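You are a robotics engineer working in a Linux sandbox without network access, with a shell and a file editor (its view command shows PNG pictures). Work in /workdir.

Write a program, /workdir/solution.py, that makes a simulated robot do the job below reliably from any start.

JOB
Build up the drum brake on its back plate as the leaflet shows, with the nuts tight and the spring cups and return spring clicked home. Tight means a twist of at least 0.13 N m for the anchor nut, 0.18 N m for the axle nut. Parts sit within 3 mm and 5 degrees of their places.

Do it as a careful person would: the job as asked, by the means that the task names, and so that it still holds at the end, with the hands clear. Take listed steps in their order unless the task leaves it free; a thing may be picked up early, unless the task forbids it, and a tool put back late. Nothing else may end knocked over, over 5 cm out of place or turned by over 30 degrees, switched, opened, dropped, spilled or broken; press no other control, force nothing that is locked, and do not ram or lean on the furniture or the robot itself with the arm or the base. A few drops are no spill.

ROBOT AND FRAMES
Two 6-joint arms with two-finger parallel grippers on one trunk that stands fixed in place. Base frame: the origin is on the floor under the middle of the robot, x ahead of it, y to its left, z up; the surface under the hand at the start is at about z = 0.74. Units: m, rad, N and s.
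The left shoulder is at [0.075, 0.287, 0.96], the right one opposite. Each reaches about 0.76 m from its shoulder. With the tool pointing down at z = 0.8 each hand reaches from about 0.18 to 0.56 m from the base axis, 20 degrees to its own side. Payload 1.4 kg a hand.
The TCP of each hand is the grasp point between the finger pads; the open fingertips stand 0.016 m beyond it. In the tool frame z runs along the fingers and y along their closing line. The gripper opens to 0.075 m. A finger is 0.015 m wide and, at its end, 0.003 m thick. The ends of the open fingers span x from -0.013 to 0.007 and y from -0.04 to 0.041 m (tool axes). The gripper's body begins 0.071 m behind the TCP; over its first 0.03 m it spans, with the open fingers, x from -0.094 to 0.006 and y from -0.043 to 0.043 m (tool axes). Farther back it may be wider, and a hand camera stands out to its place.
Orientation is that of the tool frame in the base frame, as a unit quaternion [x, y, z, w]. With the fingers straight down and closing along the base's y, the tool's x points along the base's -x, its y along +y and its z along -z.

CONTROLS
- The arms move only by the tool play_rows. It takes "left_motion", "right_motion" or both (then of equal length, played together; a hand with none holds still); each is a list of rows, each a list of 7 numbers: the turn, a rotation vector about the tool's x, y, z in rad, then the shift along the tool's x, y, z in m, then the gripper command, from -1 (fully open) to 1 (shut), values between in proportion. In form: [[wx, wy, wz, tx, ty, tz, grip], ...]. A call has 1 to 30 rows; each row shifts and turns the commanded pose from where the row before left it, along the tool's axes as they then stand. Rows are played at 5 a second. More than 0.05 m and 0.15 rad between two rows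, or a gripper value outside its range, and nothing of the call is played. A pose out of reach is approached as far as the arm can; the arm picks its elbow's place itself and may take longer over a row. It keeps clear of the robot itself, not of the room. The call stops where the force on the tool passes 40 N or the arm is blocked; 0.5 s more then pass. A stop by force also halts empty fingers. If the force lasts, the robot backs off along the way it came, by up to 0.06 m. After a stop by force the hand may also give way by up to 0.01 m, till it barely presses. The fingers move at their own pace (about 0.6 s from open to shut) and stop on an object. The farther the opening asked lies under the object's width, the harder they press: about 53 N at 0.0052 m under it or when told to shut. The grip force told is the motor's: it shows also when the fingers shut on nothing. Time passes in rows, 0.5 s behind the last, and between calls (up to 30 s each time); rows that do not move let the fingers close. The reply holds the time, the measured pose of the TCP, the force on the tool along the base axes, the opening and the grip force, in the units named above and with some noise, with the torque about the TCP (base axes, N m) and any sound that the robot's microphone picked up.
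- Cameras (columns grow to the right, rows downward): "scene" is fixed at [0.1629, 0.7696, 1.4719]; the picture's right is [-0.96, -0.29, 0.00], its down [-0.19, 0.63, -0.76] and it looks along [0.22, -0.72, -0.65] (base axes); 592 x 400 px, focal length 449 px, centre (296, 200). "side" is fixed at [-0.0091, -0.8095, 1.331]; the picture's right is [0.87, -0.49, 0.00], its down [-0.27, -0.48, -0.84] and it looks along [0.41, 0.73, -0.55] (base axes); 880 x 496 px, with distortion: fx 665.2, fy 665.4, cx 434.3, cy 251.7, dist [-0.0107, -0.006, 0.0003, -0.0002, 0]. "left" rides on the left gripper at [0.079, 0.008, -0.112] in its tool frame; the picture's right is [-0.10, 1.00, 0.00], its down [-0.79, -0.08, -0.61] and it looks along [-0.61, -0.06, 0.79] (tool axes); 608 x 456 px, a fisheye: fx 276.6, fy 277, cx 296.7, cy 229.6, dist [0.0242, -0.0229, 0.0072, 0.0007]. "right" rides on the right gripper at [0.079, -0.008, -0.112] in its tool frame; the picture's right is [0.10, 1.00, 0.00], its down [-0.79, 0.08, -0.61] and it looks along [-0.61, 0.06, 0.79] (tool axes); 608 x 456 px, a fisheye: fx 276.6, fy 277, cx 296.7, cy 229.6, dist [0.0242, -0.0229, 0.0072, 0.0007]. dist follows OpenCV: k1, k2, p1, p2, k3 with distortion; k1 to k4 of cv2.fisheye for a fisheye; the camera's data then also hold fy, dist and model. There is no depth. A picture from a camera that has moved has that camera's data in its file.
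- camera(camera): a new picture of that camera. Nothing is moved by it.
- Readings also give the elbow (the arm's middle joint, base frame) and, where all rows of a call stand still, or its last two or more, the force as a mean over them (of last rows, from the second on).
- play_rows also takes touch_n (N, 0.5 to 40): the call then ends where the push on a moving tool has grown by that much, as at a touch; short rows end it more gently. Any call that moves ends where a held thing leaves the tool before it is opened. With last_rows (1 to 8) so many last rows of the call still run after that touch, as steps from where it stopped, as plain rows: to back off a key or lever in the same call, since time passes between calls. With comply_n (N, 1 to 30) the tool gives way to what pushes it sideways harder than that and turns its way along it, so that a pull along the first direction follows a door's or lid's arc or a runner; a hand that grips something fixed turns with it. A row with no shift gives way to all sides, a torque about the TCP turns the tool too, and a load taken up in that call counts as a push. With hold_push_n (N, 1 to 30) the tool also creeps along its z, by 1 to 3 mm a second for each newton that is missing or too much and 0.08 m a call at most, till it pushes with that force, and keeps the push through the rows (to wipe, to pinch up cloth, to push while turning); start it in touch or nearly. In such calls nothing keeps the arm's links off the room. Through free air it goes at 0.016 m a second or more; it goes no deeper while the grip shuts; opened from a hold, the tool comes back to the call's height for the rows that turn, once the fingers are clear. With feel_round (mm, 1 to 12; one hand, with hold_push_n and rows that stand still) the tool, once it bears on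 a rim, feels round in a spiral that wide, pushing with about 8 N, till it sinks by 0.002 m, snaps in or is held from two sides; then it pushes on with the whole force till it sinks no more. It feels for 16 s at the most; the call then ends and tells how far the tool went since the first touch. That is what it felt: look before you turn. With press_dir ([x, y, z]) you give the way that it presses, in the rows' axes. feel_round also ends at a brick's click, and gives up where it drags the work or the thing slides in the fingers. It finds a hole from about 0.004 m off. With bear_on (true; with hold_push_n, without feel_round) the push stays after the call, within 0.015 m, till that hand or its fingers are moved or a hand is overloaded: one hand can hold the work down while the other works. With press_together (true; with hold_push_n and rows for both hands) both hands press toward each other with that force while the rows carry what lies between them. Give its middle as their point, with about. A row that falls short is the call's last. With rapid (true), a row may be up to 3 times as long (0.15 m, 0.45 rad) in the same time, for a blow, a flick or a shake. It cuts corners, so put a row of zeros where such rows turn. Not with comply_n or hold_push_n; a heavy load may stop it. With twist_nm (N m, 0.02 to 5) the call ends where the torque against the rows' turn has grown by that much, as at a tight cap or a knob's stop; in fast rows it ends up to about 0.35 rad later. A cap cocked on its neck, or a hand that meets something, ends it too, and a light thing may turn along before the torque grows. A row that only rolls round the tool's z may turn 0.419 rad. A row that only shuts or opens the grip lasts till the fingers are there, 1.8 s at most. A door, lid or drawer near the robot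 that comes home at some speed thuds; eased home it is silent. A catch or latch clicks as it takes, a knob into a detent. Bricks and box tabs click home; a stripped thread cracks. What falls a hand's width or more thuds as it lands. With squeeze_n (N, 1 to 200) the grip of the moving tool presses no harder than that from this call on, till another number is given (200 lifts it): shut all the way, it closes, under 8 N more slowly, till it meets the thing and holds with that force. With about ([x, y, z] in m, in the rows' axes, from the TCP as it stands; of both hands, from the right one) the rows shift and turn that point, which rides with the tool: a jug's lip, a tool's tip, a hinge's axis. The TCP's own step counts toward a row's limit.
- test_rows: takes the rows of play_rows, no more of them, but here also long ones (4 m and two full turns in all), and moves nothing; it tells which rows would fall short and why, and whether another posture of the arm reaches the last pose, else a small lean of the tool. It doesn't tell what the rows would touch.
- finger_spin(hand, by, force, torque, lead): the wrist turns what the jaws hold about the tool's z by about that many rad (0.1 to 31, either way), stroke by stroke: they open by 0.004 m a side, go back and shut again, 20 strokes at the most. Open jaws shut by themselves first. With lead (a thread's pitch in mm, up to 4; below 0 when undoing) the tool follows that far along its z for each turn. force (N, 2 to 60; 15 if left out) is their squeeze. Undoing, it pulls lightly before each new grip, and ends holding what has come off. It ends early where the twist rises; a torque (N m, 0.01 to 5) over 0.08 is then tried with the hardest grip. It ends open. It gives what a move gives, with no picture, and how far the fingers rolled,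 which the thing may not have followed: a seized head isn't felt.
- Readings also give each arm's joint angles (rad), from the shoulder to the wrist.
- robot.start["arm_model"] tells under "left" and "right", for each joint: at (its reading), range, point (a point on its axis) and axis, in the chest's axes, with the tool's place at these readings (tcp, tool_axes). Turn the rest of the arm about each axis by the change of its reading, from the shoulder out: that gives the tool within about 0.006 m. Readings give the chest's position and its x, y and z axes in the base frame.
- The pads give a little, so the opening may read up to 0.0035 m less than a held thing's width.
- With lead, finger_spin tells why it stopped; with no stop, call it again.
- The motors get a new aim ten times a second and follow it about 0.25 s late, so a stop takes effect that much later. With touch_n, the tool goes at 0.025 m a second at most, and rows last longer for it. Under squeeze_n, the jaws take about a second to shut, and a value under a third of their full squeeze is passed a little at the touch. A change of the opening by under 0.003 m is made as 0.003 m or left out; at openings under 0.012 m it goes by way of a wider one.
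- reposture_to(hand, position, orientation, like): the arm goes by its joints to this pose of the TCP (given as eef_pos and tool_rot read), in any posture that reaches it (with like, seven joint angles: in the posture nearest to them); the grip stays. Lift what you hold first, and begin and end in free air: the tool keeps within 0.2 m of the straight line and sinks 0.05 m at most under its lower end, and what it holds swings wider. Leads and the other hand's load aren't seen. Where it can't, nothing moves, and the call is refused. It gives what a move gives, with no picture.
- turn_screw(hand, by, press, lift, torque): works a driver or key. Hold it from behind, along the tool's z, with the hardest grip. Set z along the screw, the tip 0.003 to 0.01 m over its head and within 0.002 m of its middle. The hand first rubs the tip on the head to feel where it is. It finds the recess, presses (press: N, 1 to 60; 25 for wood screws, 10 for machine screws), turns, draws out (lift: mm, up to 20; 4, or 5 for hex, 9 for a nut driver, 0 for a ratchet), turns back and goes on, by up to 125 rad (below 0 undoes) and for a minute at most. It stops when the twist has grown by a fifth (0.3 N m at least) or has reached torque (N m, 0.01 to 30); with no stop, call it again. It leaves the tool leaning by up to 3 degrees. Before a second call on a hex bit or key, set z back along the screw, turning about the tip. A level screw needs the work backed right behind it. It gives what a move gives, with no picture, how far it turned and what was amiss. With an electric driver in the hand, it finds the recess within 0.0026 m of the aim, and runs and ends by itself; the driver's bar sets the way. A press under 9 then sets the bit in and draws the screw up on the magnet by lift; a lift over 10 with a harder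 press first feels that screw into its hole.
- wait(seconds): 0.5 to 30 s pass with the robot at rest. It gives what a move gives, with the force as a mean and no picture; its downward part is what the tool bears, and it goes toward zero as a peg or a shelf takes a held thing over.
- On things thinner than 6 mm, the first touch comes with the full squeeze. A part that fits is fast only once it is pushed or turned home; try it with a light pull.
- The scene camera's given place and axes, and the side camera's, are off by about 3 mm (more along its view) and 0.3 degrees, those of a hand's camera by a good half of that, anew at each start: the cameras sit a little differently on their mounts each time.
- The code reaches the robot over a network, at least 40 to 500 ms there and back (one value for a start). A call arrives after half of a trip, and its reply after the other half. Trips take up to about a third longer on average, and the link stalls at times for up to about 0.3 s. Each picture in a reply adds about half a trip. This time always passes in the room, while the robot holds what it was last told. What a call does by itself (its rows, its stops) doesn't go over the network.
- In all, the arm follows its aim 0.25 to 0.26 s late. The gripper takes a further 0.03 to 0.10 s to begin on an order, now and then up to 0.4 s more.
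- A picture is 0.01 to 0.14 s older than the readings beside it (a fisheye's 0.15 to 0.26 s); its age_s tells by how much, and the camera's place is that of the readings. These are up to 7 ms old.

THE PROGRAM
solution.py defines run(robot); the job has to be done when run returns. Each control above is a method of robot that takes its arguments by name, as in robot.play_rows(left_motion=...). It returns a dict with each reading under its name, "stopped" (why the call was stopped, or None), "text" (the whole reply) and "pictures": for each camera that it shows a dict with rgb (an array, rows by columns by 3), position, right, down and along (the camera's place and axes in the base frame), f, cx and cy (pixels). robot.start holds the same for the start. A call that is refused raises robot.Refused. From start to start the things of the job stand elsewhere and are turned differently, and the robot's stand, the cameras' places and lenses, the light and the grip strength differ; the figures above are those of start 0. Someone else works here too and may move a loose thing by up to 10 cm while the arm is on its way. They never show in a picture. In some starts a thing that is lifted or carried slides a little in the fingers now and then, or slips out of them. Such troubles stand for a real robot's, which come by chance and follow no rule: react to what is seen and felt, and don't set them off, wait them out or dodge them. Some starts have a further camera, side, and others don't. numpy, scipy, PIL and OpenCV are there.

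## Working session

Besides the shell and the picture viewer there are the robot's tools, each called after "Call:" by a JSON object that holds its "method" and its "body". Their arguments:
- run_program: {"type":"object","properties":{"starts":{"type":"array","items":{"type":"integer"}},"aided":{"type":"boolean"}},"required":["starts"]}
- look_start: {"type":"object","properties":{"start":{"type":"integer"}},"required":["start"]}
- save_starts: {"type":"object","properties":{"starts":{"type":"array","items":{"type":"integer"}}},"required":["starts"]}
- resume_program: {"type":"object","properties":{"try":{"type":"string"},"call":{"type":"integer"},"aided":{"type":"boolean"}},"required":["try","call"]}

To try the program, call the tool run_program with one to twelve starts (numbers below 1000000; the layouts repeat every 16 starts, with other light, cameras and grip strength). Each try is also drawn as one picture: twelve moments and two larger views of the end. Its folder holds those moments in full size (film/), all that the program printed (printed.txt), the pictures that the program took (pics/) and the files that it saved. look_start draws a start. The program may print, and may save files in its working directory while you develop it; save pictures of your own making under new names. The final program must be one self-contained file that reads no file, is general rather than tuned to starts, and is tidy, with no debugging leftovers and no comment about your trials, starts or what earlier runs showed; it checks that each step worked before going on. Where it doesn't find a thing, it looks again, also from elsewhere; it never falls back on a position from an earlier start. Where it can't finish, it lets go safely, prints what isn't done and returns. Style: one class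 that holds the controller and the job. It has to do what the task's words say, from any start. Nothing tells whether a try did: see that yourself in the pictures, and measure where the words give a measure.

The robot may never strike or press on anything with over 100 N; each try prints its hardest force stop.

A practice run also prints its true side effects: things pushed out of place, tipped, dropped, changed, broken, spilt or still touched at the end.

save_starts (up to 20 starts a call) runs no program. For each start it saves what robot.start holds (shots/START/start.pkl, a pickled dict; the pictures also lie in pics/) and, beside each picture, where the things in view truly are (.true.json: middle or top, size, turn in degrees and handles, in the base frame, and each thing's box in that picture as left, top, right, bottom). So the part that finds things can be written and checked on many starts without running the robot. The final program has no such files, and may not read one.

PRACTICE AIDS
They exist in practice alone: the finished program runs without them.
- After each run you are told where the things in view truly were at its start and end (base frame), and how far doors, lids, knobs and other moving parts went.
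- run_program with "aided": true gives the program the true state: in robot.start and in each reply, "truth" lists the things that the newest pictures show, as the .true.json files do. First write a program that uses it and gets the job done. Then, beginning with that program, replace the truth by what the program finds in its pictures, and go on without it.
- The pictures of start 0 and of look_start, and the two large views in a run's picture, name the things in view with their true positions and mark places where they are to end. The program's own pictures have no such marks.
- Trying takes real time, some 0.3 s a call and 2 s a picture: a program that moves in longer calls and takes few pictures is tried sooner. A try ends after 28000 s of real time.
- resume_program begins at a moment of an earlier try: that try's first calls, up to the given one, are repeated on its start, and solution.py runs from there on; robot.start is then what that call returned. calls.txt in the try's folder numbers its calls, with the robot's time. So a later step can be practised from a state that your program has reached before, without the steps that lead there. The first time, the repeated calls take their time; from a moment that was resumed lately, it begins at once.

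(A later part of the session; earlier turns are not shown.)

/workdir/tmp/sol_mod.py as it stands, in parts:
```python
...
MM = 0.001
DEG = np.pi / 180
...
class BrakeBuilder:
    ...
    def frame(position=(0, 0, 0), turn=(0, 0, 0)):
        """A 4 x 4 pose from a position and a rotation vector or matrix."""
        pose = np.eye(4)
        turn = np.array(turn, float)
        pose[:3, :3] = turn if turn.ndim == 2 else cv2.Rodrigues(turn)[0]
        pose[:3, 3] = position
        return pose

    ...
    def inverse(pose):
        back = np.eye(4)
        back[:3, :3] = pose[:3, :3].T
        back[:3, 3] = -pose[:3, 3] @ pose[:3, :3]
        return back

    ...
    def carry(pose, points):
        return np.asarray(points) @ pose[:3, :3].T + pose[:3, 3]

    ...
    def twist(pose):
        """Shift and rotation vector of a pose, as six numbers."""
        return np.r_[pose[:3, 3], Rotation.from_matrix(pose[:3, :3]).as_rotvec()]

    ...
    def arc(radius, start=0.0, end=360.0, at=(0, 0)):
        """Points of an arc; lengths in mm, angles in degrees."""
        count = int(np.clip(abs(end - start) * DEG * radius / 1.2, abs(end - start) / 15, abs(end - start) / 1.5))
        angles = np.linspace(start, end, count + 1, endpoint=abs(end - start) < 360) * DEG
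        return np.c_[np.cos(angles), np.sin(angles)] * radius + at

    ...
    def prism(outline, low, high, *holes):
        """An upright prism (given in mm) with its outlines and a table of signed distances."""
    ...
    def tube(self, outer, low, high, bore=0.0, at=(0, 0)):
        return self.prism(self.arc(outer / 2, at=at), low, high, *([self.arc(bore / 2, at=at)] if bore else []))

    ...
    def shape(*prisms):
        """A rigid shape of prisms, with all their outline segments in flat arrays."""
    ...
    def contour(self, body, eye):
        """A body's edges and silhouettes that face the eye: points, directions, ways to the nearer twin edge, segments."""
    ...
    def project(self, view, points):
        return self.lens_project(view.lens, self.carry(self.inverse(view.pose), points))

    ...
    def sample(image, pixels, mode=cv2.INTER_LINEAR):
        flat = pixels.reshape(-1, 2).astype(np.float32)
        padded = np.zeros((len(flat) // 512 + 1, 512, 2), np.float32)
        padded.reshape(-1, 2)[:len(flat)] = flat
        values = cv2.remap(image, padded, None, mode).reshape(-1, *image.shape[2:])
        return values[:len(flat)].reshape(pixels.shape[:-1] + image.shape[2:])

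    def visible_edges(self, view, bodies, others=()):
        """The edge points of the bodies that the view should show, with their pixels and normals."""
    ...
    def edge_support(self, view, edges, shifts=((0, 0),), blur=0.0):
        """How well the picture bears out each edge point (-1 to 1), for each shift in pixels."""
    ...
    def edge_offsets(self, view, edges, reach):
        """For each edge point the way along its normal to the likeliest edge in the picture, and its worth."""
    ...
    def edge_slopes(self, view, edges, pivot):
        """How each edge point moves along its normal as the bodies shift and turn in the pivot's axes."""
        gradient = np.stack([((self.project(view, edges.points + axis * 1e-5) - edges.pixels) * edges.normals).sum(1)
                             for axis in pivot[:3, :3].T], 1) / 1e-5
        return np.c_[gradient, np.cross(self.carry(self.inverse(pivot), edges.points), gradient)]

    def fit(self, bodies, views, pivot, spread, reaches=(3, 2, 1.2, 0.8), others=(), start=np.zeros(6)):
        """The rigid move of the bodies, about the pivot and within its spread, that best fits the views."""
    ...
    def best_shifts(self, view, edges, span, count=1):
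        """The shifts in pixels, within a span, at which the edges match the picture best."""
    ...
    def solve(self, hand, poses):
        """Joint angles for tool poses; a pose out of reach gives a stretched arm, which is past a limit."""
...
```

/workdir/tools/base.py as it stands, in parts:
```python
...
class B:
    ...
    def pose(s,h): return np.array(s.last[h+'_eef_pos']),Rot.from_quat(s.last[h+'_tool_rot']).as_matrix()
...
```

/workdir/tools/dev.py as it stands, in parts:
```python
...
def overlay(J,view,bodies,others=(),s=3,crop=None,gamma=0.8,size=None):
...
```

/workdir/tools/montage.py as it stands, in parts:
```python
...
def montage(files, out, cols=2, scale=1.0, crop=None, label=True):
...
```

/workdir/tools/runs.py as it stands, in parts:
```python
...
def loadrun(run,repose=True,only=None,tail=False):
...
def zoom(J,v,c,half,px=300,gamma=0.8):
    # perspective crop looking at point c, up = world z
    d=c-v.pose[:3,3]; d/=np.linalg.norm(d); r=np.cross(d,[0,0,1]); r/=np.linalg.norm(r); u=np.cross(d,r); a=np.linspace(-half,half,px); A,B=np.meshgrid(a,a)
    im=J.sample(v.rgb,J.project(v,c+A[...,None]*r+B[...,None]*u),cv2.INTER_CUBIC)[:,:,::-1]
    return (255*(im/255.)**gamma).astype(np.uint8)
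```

View /workdir/tmp/m.png

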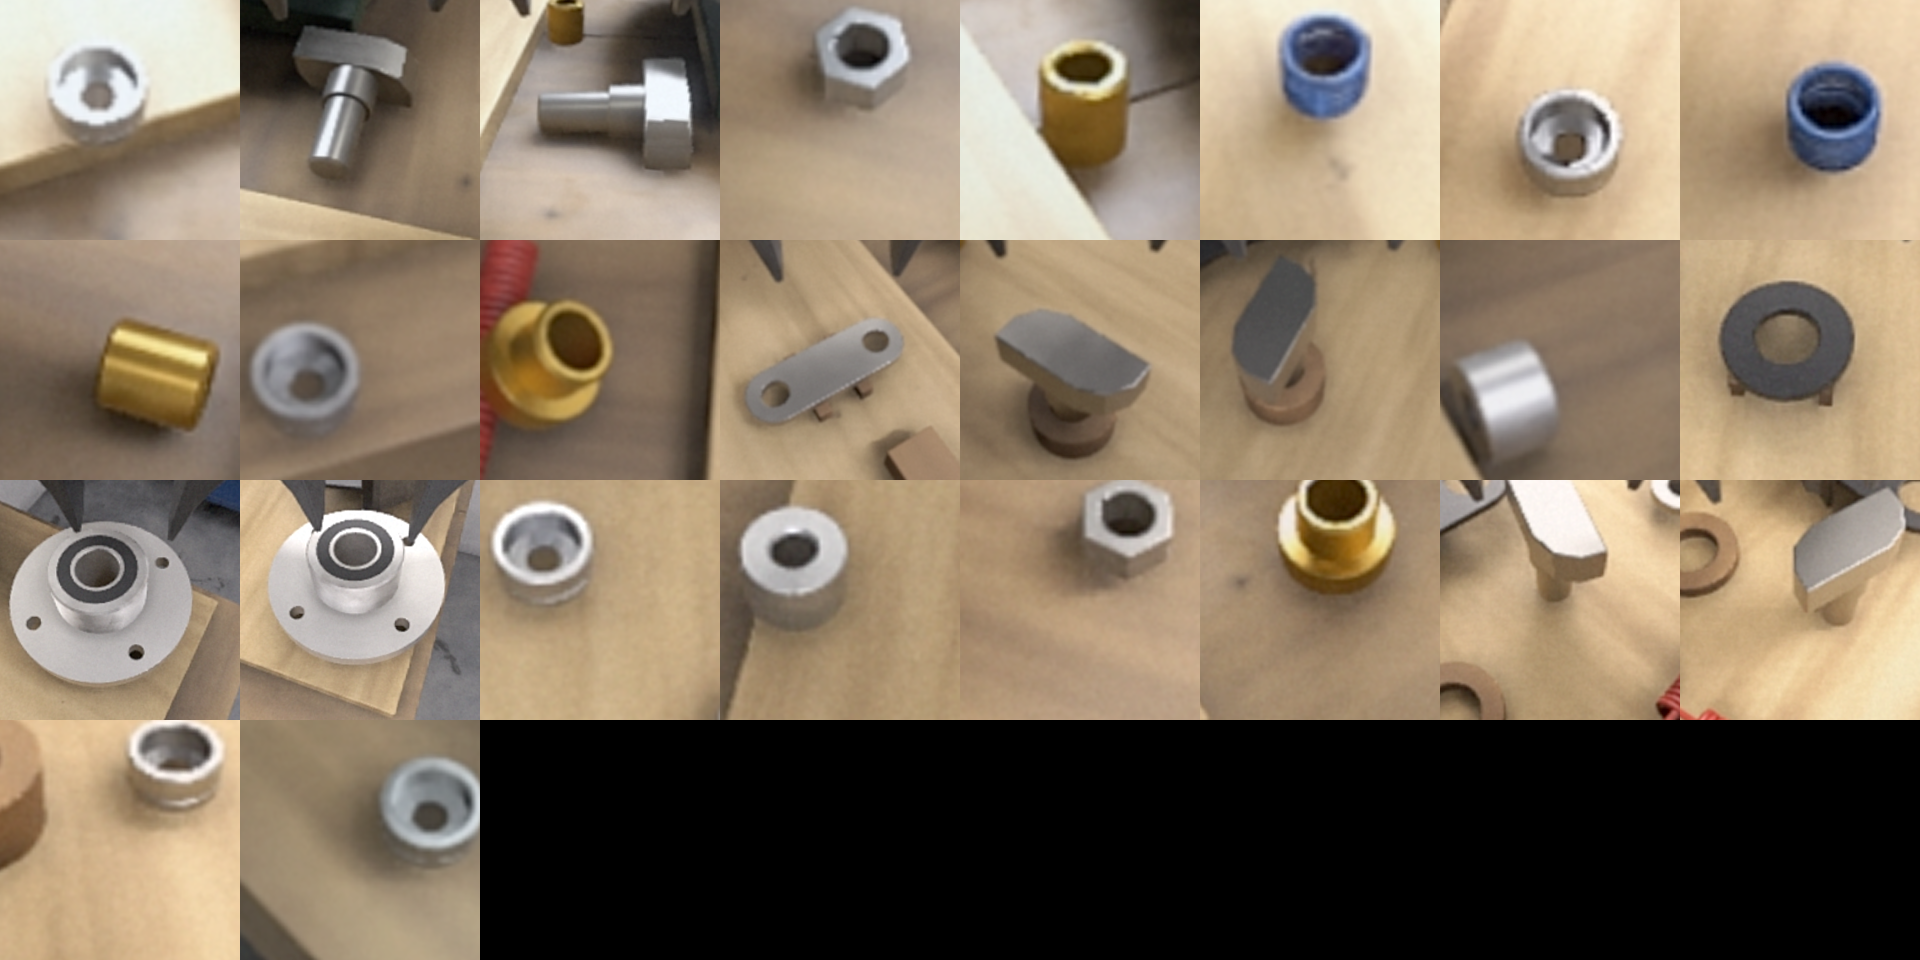

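```bash
cd /workdir; export OMP_NUM_THREADS=1 OPENBLAS_NUM_THREADS=1
cat > tmp/t9.py <<'E'
import sys; sys.path.insert(0,'/workdir/tools')
from runs import *
ims=[]
for s in(9,12):
    J,V,T=loadrun('runs/009_start%d'%s,only=lambda k:'shoe' in k['tag'])
    for v in V:
        P=v.pose@J.inverse(v.hand.mount); c=J.carry(P,[.05,0,.07])
        ims.append(zoom(J,v,c,.11,480))
    print([t for t in T if 'shoe' in t['name']])
montage(ims,'tmp/m.png',4); print(len(ims))
E
python tmp/t9.py
```

```text
[{'name': 'left trailer brakeshoe', 'centre': [0.564, 0.363, 0.769], 'size': [0.108, 0.193, 0.034], 'yaw': -90.0, 'tilt': 0, 'foot_top_z': [0.752, 0.786]}, {'name': 'right trailer brakeshoe', 'centre': [0.565, -0.313, 0.769], 'size': [0.108, 0.193, 0.034], 'yaw': -90.0, 'tilt': 0, 'foot_top_z': [0.752, 0.786]}]
[{'name': 'left trailer brakeshoe', 'centre': [0.514, 0.263, 0.769], 'size': [0.108, 0.193, 0.034], 'yaw': -90.0, 'tilt': 0, 'foot_top_z': [0.752, 0.786]}, {'name': 'right trailer brakeshoe', 'centre': [0.506, -0.418, 0.769], 'size': [0.108, 0.193, 0.034], 'yaw': -90.0, 'tilt': 0, 'foot_top_z': [0.752, 0.786]}]
8
```

View /workdir/tmp/m.png

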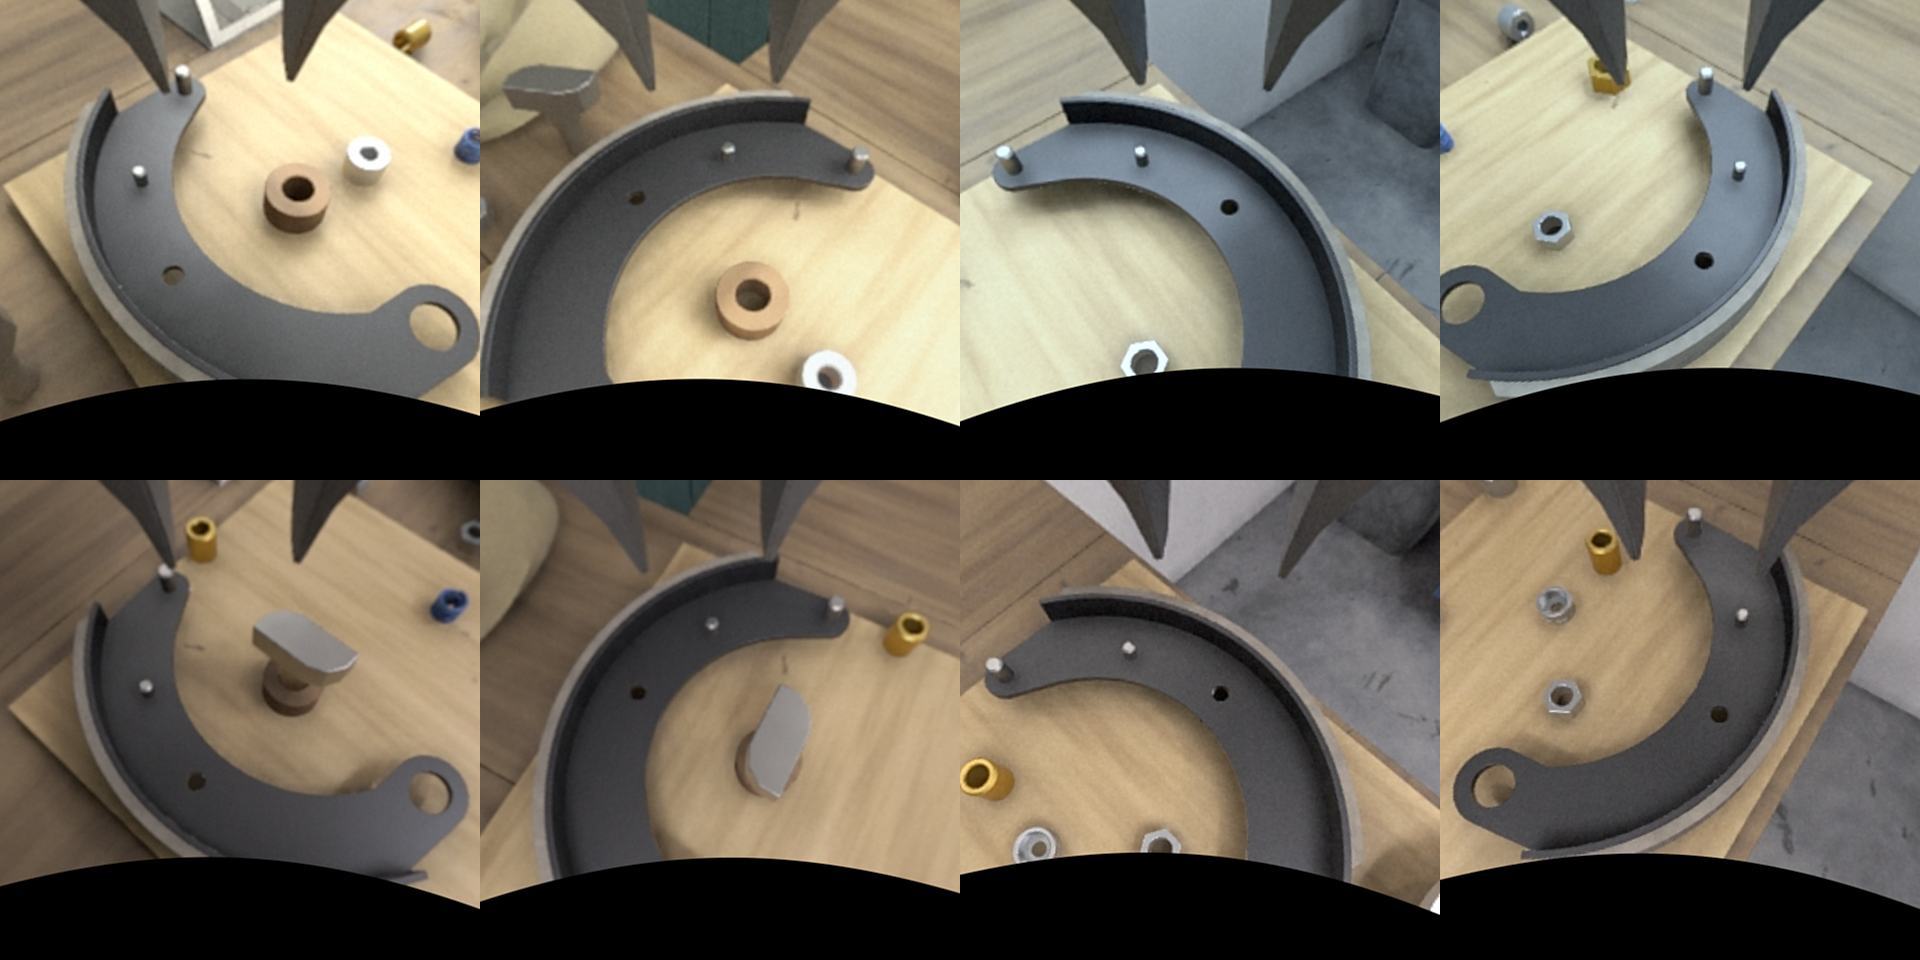

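```bash
cd /workdir; export OMP_NUM_THREADS=1 OPENBLAS_NUM_THREADS=1
cat >> tools/runs.py <<'E'
def ortho(J,v,pose,x0,x1,y0,y1,z=0,ppm=4,grid=10,gamma=0.8):
    # top view in the frame 'pose' (mm); x up, y left
    xs=np.arange(x1,x0,-1/ppm); ys=np.arange(y1,y0,-1/ppm); Y,X=np.meshgrid(ys,xs)
    im=J.sample(v.rgb,J.project(v,J.carry(pose,np.stack([X,Y,0*X+z],-1)*MM)),cv2.INTER_CUBIC)[:,:,::-1]
    im=(255*(im/255.)**gamma).astype(np.uint8).copy()
    if grid:
        for x in range(int(np.ceil(x0/grid))*grid,int(x1)+1,grid):
            for y in range(int(np.ceil(y0/grid))*grid,int(y1)+1,grid):
                cv2.circle(im,(int(round((y1-y)*ppm)),int(round((x1-x)*ppm))),2 if x%50==0 and y%50==0 else 1,(0,255,255),-1)
            if x%(2*grid)==0: cv2.putText(im,str(x),(0,int((x1-x)*ppm)+4),0,.4,(0,0,255),1)
        for y in range(int(np.ceil(y0/grid))*grid,int(y1)+1,grid):
            if y%(2*grid)==0: cv2.putText(im,str(y),(int((y1-y)*ppm)-10,10),0,.4,(0,0,255),1)
    return im
E
cat > tmp/t9.py <<'E'
import sys; sys.path.insert(0,'/workdir/tools')
from runs import *
ims=[]
for s in(9,):
    J,V,T=loadrun('runs/009_start%d'%s,only=lambda k:'shoe' in k['tag'])
    for v in V[:3]:
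        t=[t for t in T if t['name']==v.tag][0]
        ims.append(ortho(J,v,J.frame(t['centre']),-110,110,-75,75,1.5,4.2))
montage(ims,'tmp/m.png',3); print(len(ims))
E
python tmp/t9.py
```

```text
3
```

View /workdir/tmp/m.png

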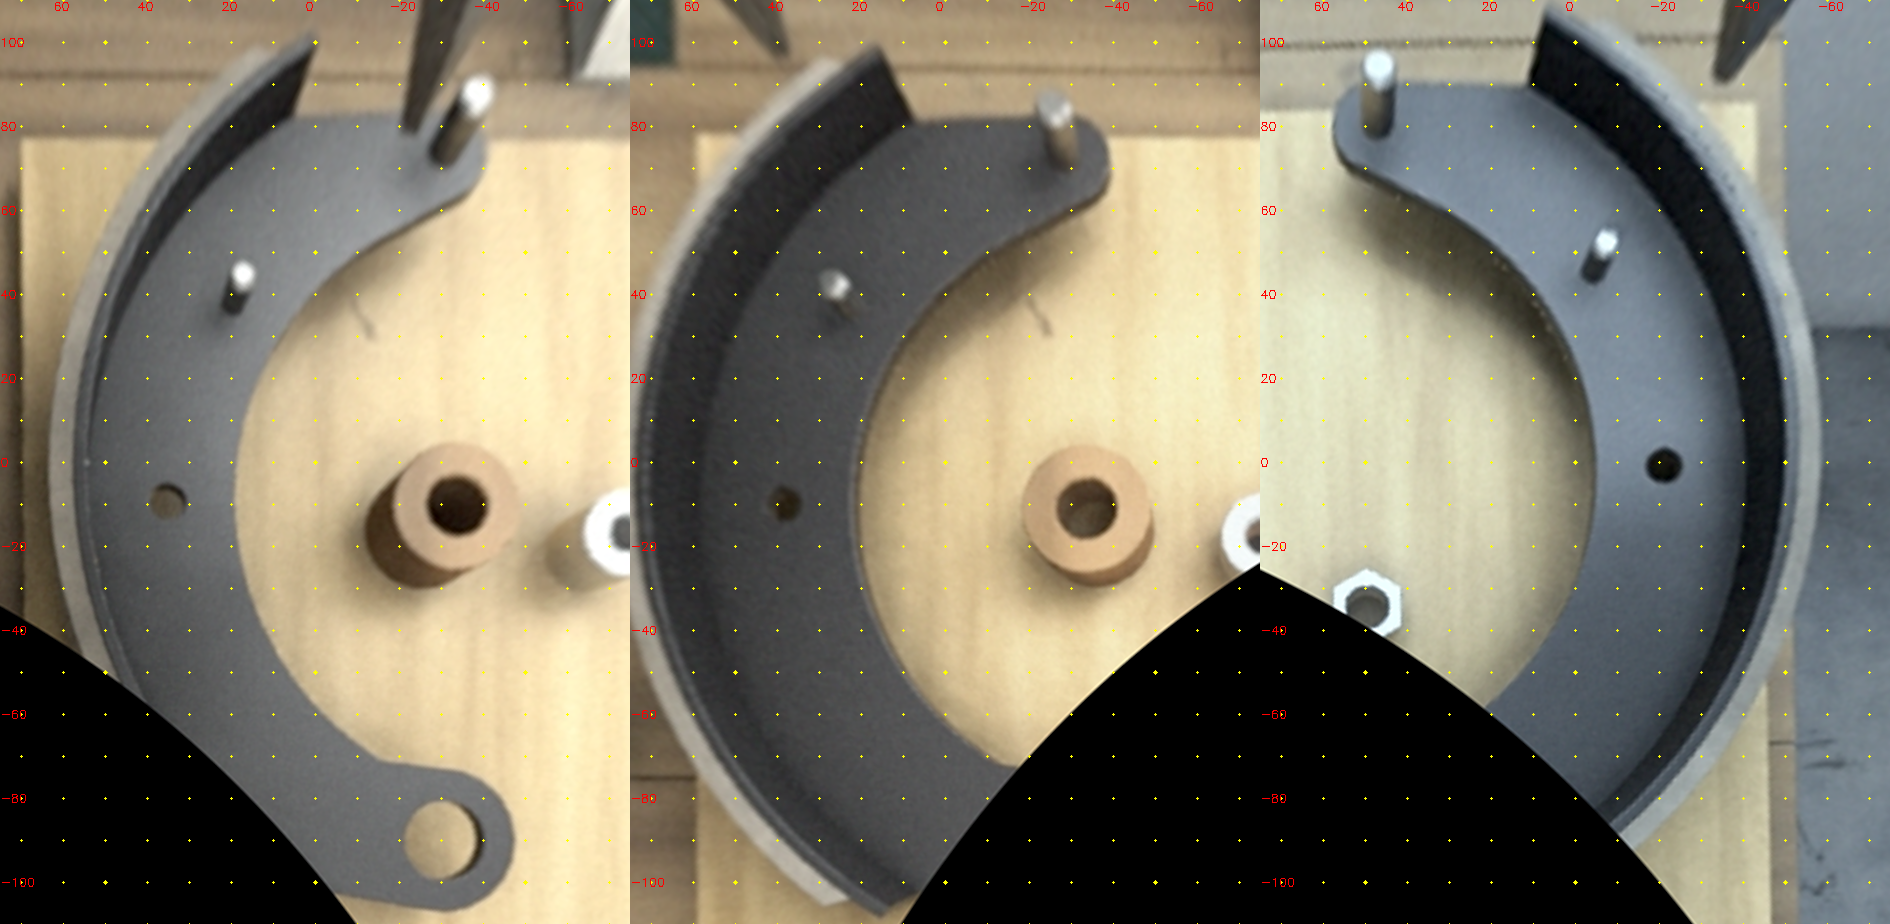

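```bash
cd /workdir; export OMP_NUM_THREADS=1 OPENBLAS_NUM_THREADS=1
cat > tmp/t9.py <<'E'
import sys; sys.path.insert(0,'/workdir/tools')
from runs import *
ims=[]
for s in(12,13,7,2):
    J,V,T=loadrun('runs/009_start%d'%s,only=lambda k:'camsh' in k['tag'])
    for v in V:
        t=[t for t in T if t['name']==v.tag][0]; print(t)
        ims.append(ortho(J,v,J.frame(t['centre'],(0,0,t['yaw']*DEG)),-40,40,-40,40,25 if s!=2 else 0,6,5))
montage(ims,'tmp/m.png',4); print(len(ims))
E
python tmp/t9.py
```

```text
{'name': 'brake camshaft', 'centre': [0.515, 0.22, 0.777], 'size': [0.019, 0.042, 0.05], 'yaw': -90.0, 'tilt': 0, 'foot_top_z': [0.752, 0.802]}
{'name': 'brake camshaft', 'centre': [0.515, 0.22, 0.777], 'size': [0.019, 0.042, 0.05], 'yaw': -90.0, 'tilt': 0, 'foot_top_z': [0.752, 0.802]}
{'name': 'brake camshaft', 'centre': [0.482, 0.282, 0.777], 'size': [0.019, 0.042, 0.05], 'yaw': -116.0, 'tilt': 0, 'foot_top_z': [0.752, 0.802]}
{'name': 'brake camshaft', 'centre': [0.482, 0.282, 0.777], 'size': [0.019, 0.042, 0.05], 'yaw': -116.0, 'tilt': 0, 'foot_top_z': [0.752, 0.802]}
{'name': 'brake camshaft', 'centre': [0.343, -0.045, 0.765], 'size': [0.019, 0.042, 0.05], 'yaw': -75.0, 'tilt': 0, 'foot_top_z': [0.74, 0.79]}
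{'name': 'brake camshaft', 'centre': [0.343, -0.045, 0.765], 'size': [0.019, 0.042, 0.05], 'yaw': -75.0, 'tilt': 0, 'foot_top_z': [0.74, 0.79]}
{'name': 'brake camshaft', 'centre': [0.363, 0.096, 0.749], 'size': [0.019, 0.042, 0.05], 'yaw': 91.0, 'tilt': 86, 'foot_top_z': [0.738, 0.76]}
{'name': 'brake camshaft', 'centre': [0.363, 0.096, 0.749], 'size': [0.019, 0.042, 0.05], 'yaw': 91.0, 'tilt': 86, 'foot_top_z': [0.738, 0.76]}
8
```

View /workdir/tmp/m.png

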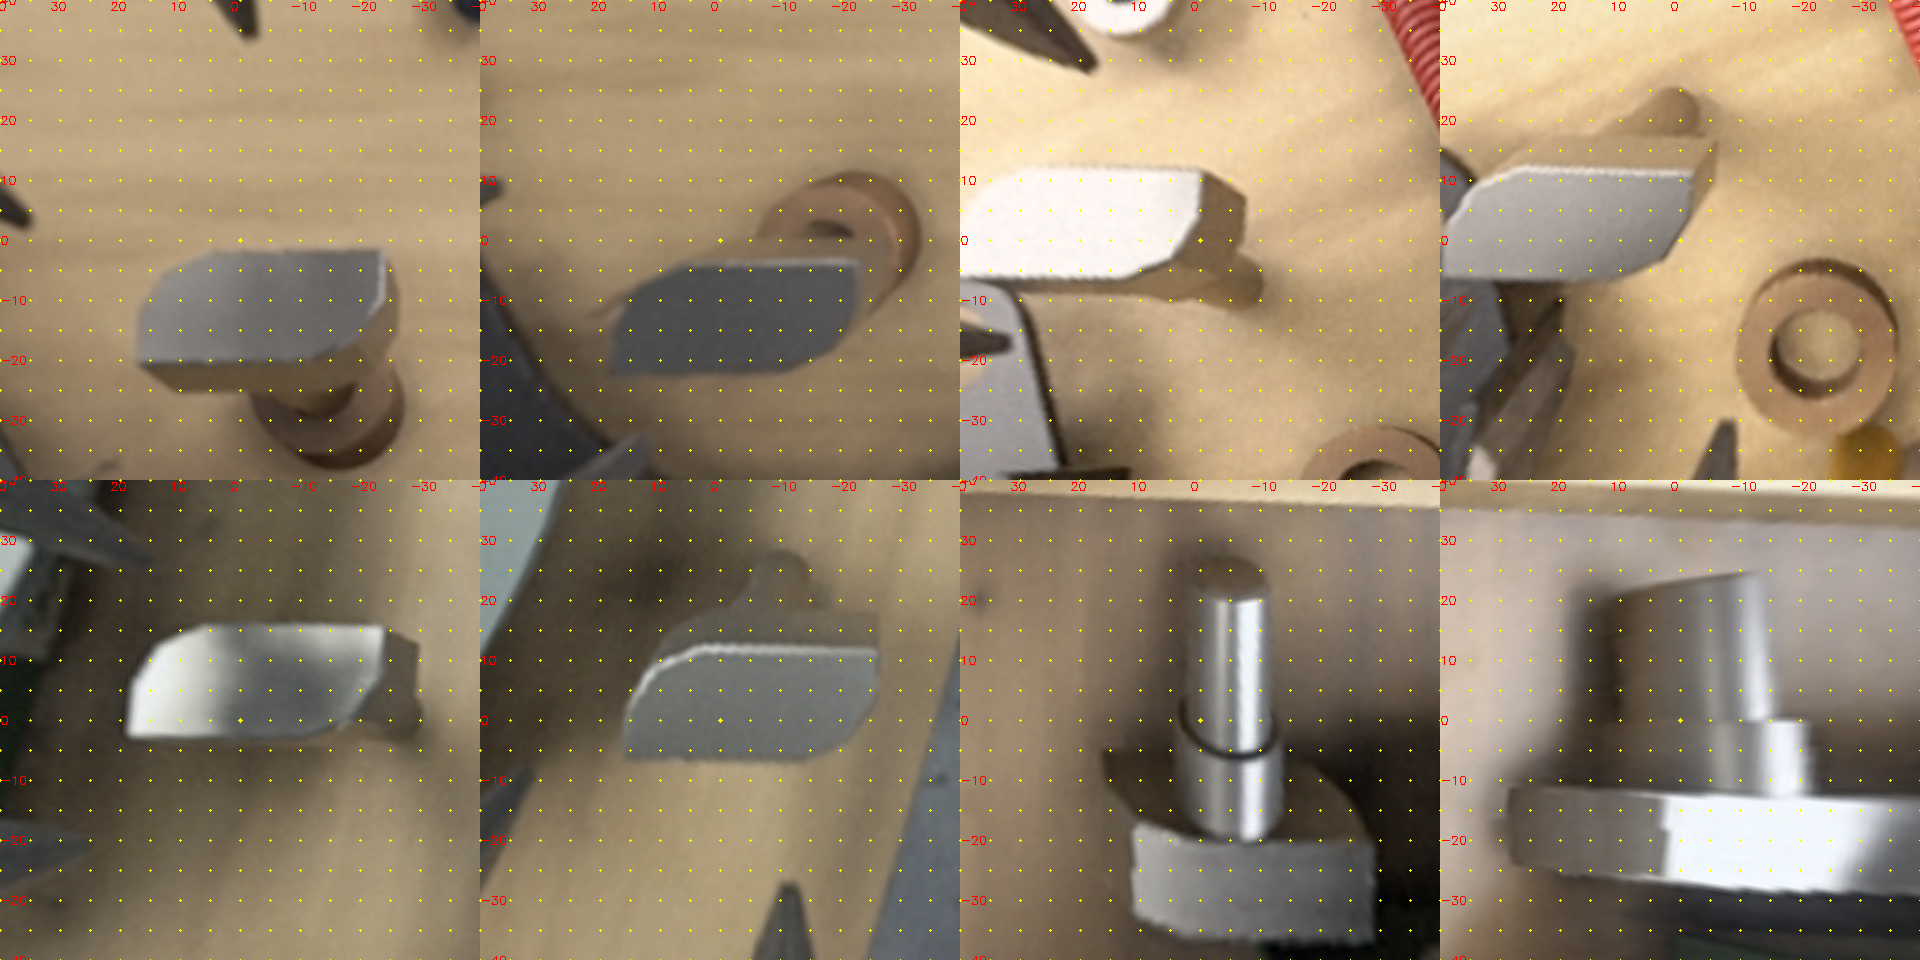

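```bash
cd /workdir; export OMP_NUM_THREADS=1 OPENBLAS_NUM_THREADS=1
cat > tools/pfit.py <<'E'
# parametric shape fitting over many close-ups
import sys; sys.path.insert(0,'/workdir/tools')
from runs import *
from scipy.spatial import cKDTree
def place(J,v,shape,pose,span=22,others=()):
    b=R(shape=shape,pose=pose.copy()); e=J.visible_edges(v,[b]); best=None
    if len(e.points)<5: return 0,pose
    for sc,sh in J.best_shifts(v,e,span,4):
        p=pose.copy(); p[:2,3]+=np.linalg.lstsq(J.edge_slopes(v,e,J.frame(p[:3,3]))[:,:2],e.normals@sh)[0]
        f=J.fit([R(shape=shape,pose=p)],[v],J.frame(p[:3,3]),np.array([.005,.005,.002,.01,.01,.05]),(3,2,1.5,1))
        if best is None or f.score>best[0]: best=f.score,f.move@p
    return best
def pfit(J,build,P,items,free,its=6,zs=.002,reach=(2,1.5,1.2,1,1,.8,.8,.8,.8,.8),ps=1.5):
    # items: list of [view,pose,variant]
    names=list(free); P0=dict(P); base=[it[1].copy() for it in items]
    for k in range(its):
        vs={it[2] for it in items}; S={a:build(P,a) for a in vs}; SP=[{a:build({**P,n:P[n]+.03},a) for a in vs} for n in names]
        n=len(names); A=np.zeros((n+6*len(items),)*2); g=np.zeros(len(A)); sc=[]
        for i,(v,pose,a) in enumerate(items):
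            e=J.visible_edges(v,[R(shape=S[a],pose=pose)]); off,w=J.edge_offsets(v,e,reach[k]); cols=[]
            for sp in SP:
                pts=J.contour(R(shape=sp[a],pose=pose),v.pose[:3,3])[0]; d,j=cKDTree(pts).query(e.points)
                cols.append(((J.project(v,pts[j])-e.pixels)*e.normals).sum(1)/.03*(d<1.5e-4))
            Jm=np.c_[np.array(cols).T.reshape(len(off),n),J.edge_slopes(v,e,J.frame(pose[:3,3]))]; w=w/(1+(off/(reach[k]*.6))**2)**2/.49
            ix=np.r_[np.arange(n),n+6*i+np.arange(6)]; A[np.ix_(ix,ix)]+=Jm.T@(Jm*w[:,None]); g[ix]+=Jm.T@(w*off)
            sp=np.array([.02,.02,zs,.01,.01,.1]); ix=ix[n:]; A[ix,ix]+=1/sp**2
            g[ix]-=np.r_[pose[:3,3]-base[i][:3,3],J.twist(pose@J.inverse(base[i]))[3:]]/sp**2
            sc.append(J.edge_support(v,e)[0]@e.weights/e.weights.sum())
        A[np.arange(n),np.arange(n)]+=1/ps**2; g[:n]-=np.array([P[a]-P0[a] for a in names])/ps**2
        d=np.linalg.solve(A,g)
        for a,x in zip(names,d): P[a]+=x
        for i,it in enumerate(items):
            x=d[n+6*i:n+6*i+6]; it[1]=it[1].copy(); it[1][:3,3]+=x[:3]; it[1][:3,:3]=J.frame(turn=x[3:])[:3,:3]@it[1][:3,:3]
    sd=np.sqrt(np.diag(np.linalg.inv(A)))
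    print(' '.join('%s=%.2f(%.2f)'%(a,P[a],s) for a,s in zip(names,sd))); print(' score',np.round(sc,2)); print(' dz',np.round([(it[1][2,3]-b[2,3])/MM for it,b in zip(items,base)],1))
    return S
E
cat > tmp/t10.py <<'E'
import sys; sys.path.insert(0,'/workdir/tools')
from pfit import *
RUN={s:loadrun('runs/009_start%d'%s,only=lambda k:k['tag']!='survey') for s in (2,4,7,9,12,13)}
J=RUN[2][0]; tube,prism,shape,arc=J.tube,J.prism,J.shape,J.arc
print({t['name'] for t in RUN[2][2]})
def hexa(af): return np.c_[np.cos(np.arange(6)*np.pi/3),np.sin(np.arange(6)*np.pi/3)]*af/np.sqrt(3)
def cam(P):
    h=np.array([(-21,-P['w']),(P['a'],-P['w']),(P['b'],-P['c']),(P['d'],-P['e'])]); h=np.vstack([h,-h]); return np.c_[-h[:,1],h[:,0]]
B={'anchor bush':(dict(D=17,d=10.8,h=19),'D d h',lambda P,a:shape(tube(P['D'],0,P['h'],P['d']))),
 'roller':(dict(D=21,d=8.5,h=14),'D d h',lambda P,a:shape(tube(P['D'],0,P['h'],P['d']))),
 'blue':(dict(D=15.5,d=11,h=14),'D d h',lambda P,a:shape(tube(P['D'],0,P['h'],P['d']))),
 'cup':(dict(D=19,d=14.5,h=9,f=3,b=6.5),'D d h f b',lambda P,a:shape(tube(P['D'],P['f'],P['h'],P['d']),tube(P['D'],0,P['f'],P['b']))),
 'flanged':(dict(D=19,d=13.5,h=21,f=4,F=28),'D d h f F',lambda P,a:shape(tube(P['D'],0,P['h']-P['f'],P['d']),tube(P['F'],P['h']-P['f'],P['h'],P['d']))),
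 'anchor nut':(dict(D=17,d=10,h=10),'D d h',lambda P,a:shape(prism(hexa(P['D']),0,P['h'],arc(P['d']/2)))),
 'washer':(dict(D=36,d=17,h=4),'D d h',lambda P,a:shape(tube(P['D'],0,P['h'],P['d']))),
 'link':(dict(r=12,s=24,d=11,h=5),'r s d h',lambda P,a:shape(prism(np.vstack([arc(P['r'],0,180,(0,P['s'])),arc(P['r'],180,360,(0,-P['s']))]),0,P['h'],arc(P['d']/2,at=(0,P['s'])),arc(P['d']/2,at=(0,-P['s']))))),
 'hub':(dict(F=96,f=8,D=46,d=21,h=52),'F f D d h',lambda P,a:shape(tube(P['F'],0,P['f'],P['d']),tube(P['D'],P['f'],P['h'],P['d']))),
 'camshaft':(dict(w=9.3,a=7.5,b=15.5,c=5.5,d=20.3,e=0,D1=13,D2=16.5,z1=25,z2=37),'w a b c d e D1 D2 z1 z2',lambda P,a:shape(tube(P['D1'],0,P['z1']),tube(P['D2'],P['z1'],P['z2']),prism(cam(P),P['z2'],50)))}
ims=[]
for k,(P,free,build) in B.items():
    items=[]; S=build(P,0)
    for s,(J,V,T) in RUN.items():
        for v in V:
            if k not in v.tag: continue
            c=J.carry(v.pose@J.inverse(v.hand.mount),[.025,0,.05]); t=min([t for t in T if t['name']==v.tag],key=lambda t:np.linalg.norm(t['centre']-c))
            tl=t['tilt']; yaws=[t['yaw']] if tl<5 and k not in('anchor nut',) else np.arange(0,360 if tl>5 and tl<175 else 60,15); best=(0,)
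            for y in yaws:
                pose=J.frame(t['centre'],(0,0,y*DEG))@J.frame(turn=(0,tl*DEG,0))@J.frame((0,0,-t['size'][2]/2))
                best=max(best,place(J,v,S,pose,30),key=lambda b:b[0]) if len(yaws)<9 or k in('camshaft','flanged') else best
            if best[0]>.35: best[1][2,3]=pose[2,3]; items.append([v,place(J,v,S,best[1],3)[1],0])
    print(k,len(items)); S=pfit(J,build,P,items,free.split(),zs=.002)[0]
    for it in items[:3]+items[-1:]: ims.append(cv2.resize(overlay(J,it[0],[R(shape=S,pose=it[1])],s=5,size=int(max(56,S.radius*3300))),(240,240),interpolation=cv2.INTER_AREA))
    for it in items: it[0].fields=None
montage(ims,'tmp/m.png',8)
E
time python tmp/t10.py
```

```text
{'flanged cam bush', 'cam roller', 'brake camshaft', 'right trailer brakeshoe', 'anchor nut', 'black axle washer', 'anchor link', 'left trailer brakeshoe', 'anchor bush', 'alloy hub', 'blue steady spring', 'spring cup'}
anchor bush 8
D=17.07(0.13) d=11.33(0.10) h=18.76(0.20)
 score [0.54 0.52 0.55 0.56 0.52 0.55 0.56 0.58]
 dz [-0.6  0.4  1.2  0.6 -1.1  0.5 -0.5 -0.7]
roller 8
D=20.56(0.13) d=9.78(0.11) h=14.24(0.16)
 score [0.58 0.61 0.69 0.65 0.68 0.55 0.71 0.75]
 dz [-0.7  0.2  0.2 -0.4 -0.1  0.   0.7  0.3]
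blue 12
D=15.60(0.09) d=12.05(0.09) h=12.38(0.14)
 score [0.59 0.56 0.63 0.59 0.59 0.56 0.61 0.58 0.62 0.61 0.6  0.61]
 dz [ 0.8 -1.3  2.3 -0.2  0.6 -0.8 -0.4  0.1  0.  -1.2  0.8 -0.2]
cup 11
D=18.80(0.10) d=14.85(0.09) h=9.29(0.24) f=3.17(0.26) b=7.00(0.09)
 score [0.39 0.4  0.45 0.55 0.49 0.42 0.48 0.51 0.53 0.58 0.52]
 dz [-1.4 -0.5 -0.9  0.6  0.3  0.   0.   0.4  0.8 -0.4  0.8]
flanged 5
D=18.74(0.19) d=14.67(0.16) h=20.96(0.33) f=4.09(0.45) F=27.90(0.19)
 score [0.53 0.47 0.53 0.47 0.37]
 dz [ 0.5  0.4  0.5 -2.3  0.9]
anchor nut 3
D=16.57(0.17) d=11.15(0.14) h=9.55(0.28)
 score [0.66 0.61 0.68]
 dz [-1. -0.  1.]
washer 6
D=35.92(0.21) d=18.27(0.12) h=4.56(0.18)
 score [0.69 0.73 0.66 0.71 0.56 0.74]
 dz [-0.2  1.2 -0.4  0.2 -0.9  0.2]
link 0
r=12.00(1.50) s=24.00(1.50) d=11.00(1.50) h=5.00(1.50)
 score []
 dz []Traceback (most recent call last):
  File "/workdir/tmp/t10.py", line 31, in <module>
    print(k,len(items)); S=pfit(J,build,P,items,free.split(),zs=.002)[0]
                           ~~~~~~~~~~~~~~~~~~~~~~~~~~~~~~~~~~~~~~~~~~^^^
KeyError: 0

real	0m7.842s
user	0m7.444s
sys	0m0.404s
```

```bash
cd /workdir; export OMP_NUM_THREADS=1 OPENBLAS_NUM_THREADS=1
sed -i "s/yaws=\[t\['yaw'\]\] if/yaws=[t['yaw'],t['yaw']+90] if/" tmp/t10.py; time python tmp/t10.py | tail -9
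```

```text
 dz [-0.6  0.6  0.3 -0.6  0.2  0.2]
hub 4
F=95.74(0.78) f=8.35(1.09) D=46.26(0.39) d=21.62(0.19) h=51.61(0.87)
 score [0.44 0.4  0.39 0.38]
 dz [-0.2  0.2  0.1 -0.3]
camshaft 12
w=9.26(0.05) a=7.90(0.27) b=16.02(0.19) c=5.73(0.17) d=20.38(0.14) e=-1.02(0.24) D1=12.97(0.17) D2=17.25(0.19) z1=24.41(0.22) z2=36.12(0.12)
 score [0.42 0.5  0.61 0.53 0.58 0.52 0.63 0.48 0.56 0.51 0.59 0.58]
 dz [ 0.2  0.2  0.3  0.7 -0.1  1.1 -0.4  0.3  0.1 -1.  -0.2  0.5]
real	0m14.916s
user	0m14.505s
sys	0m0.526s
```

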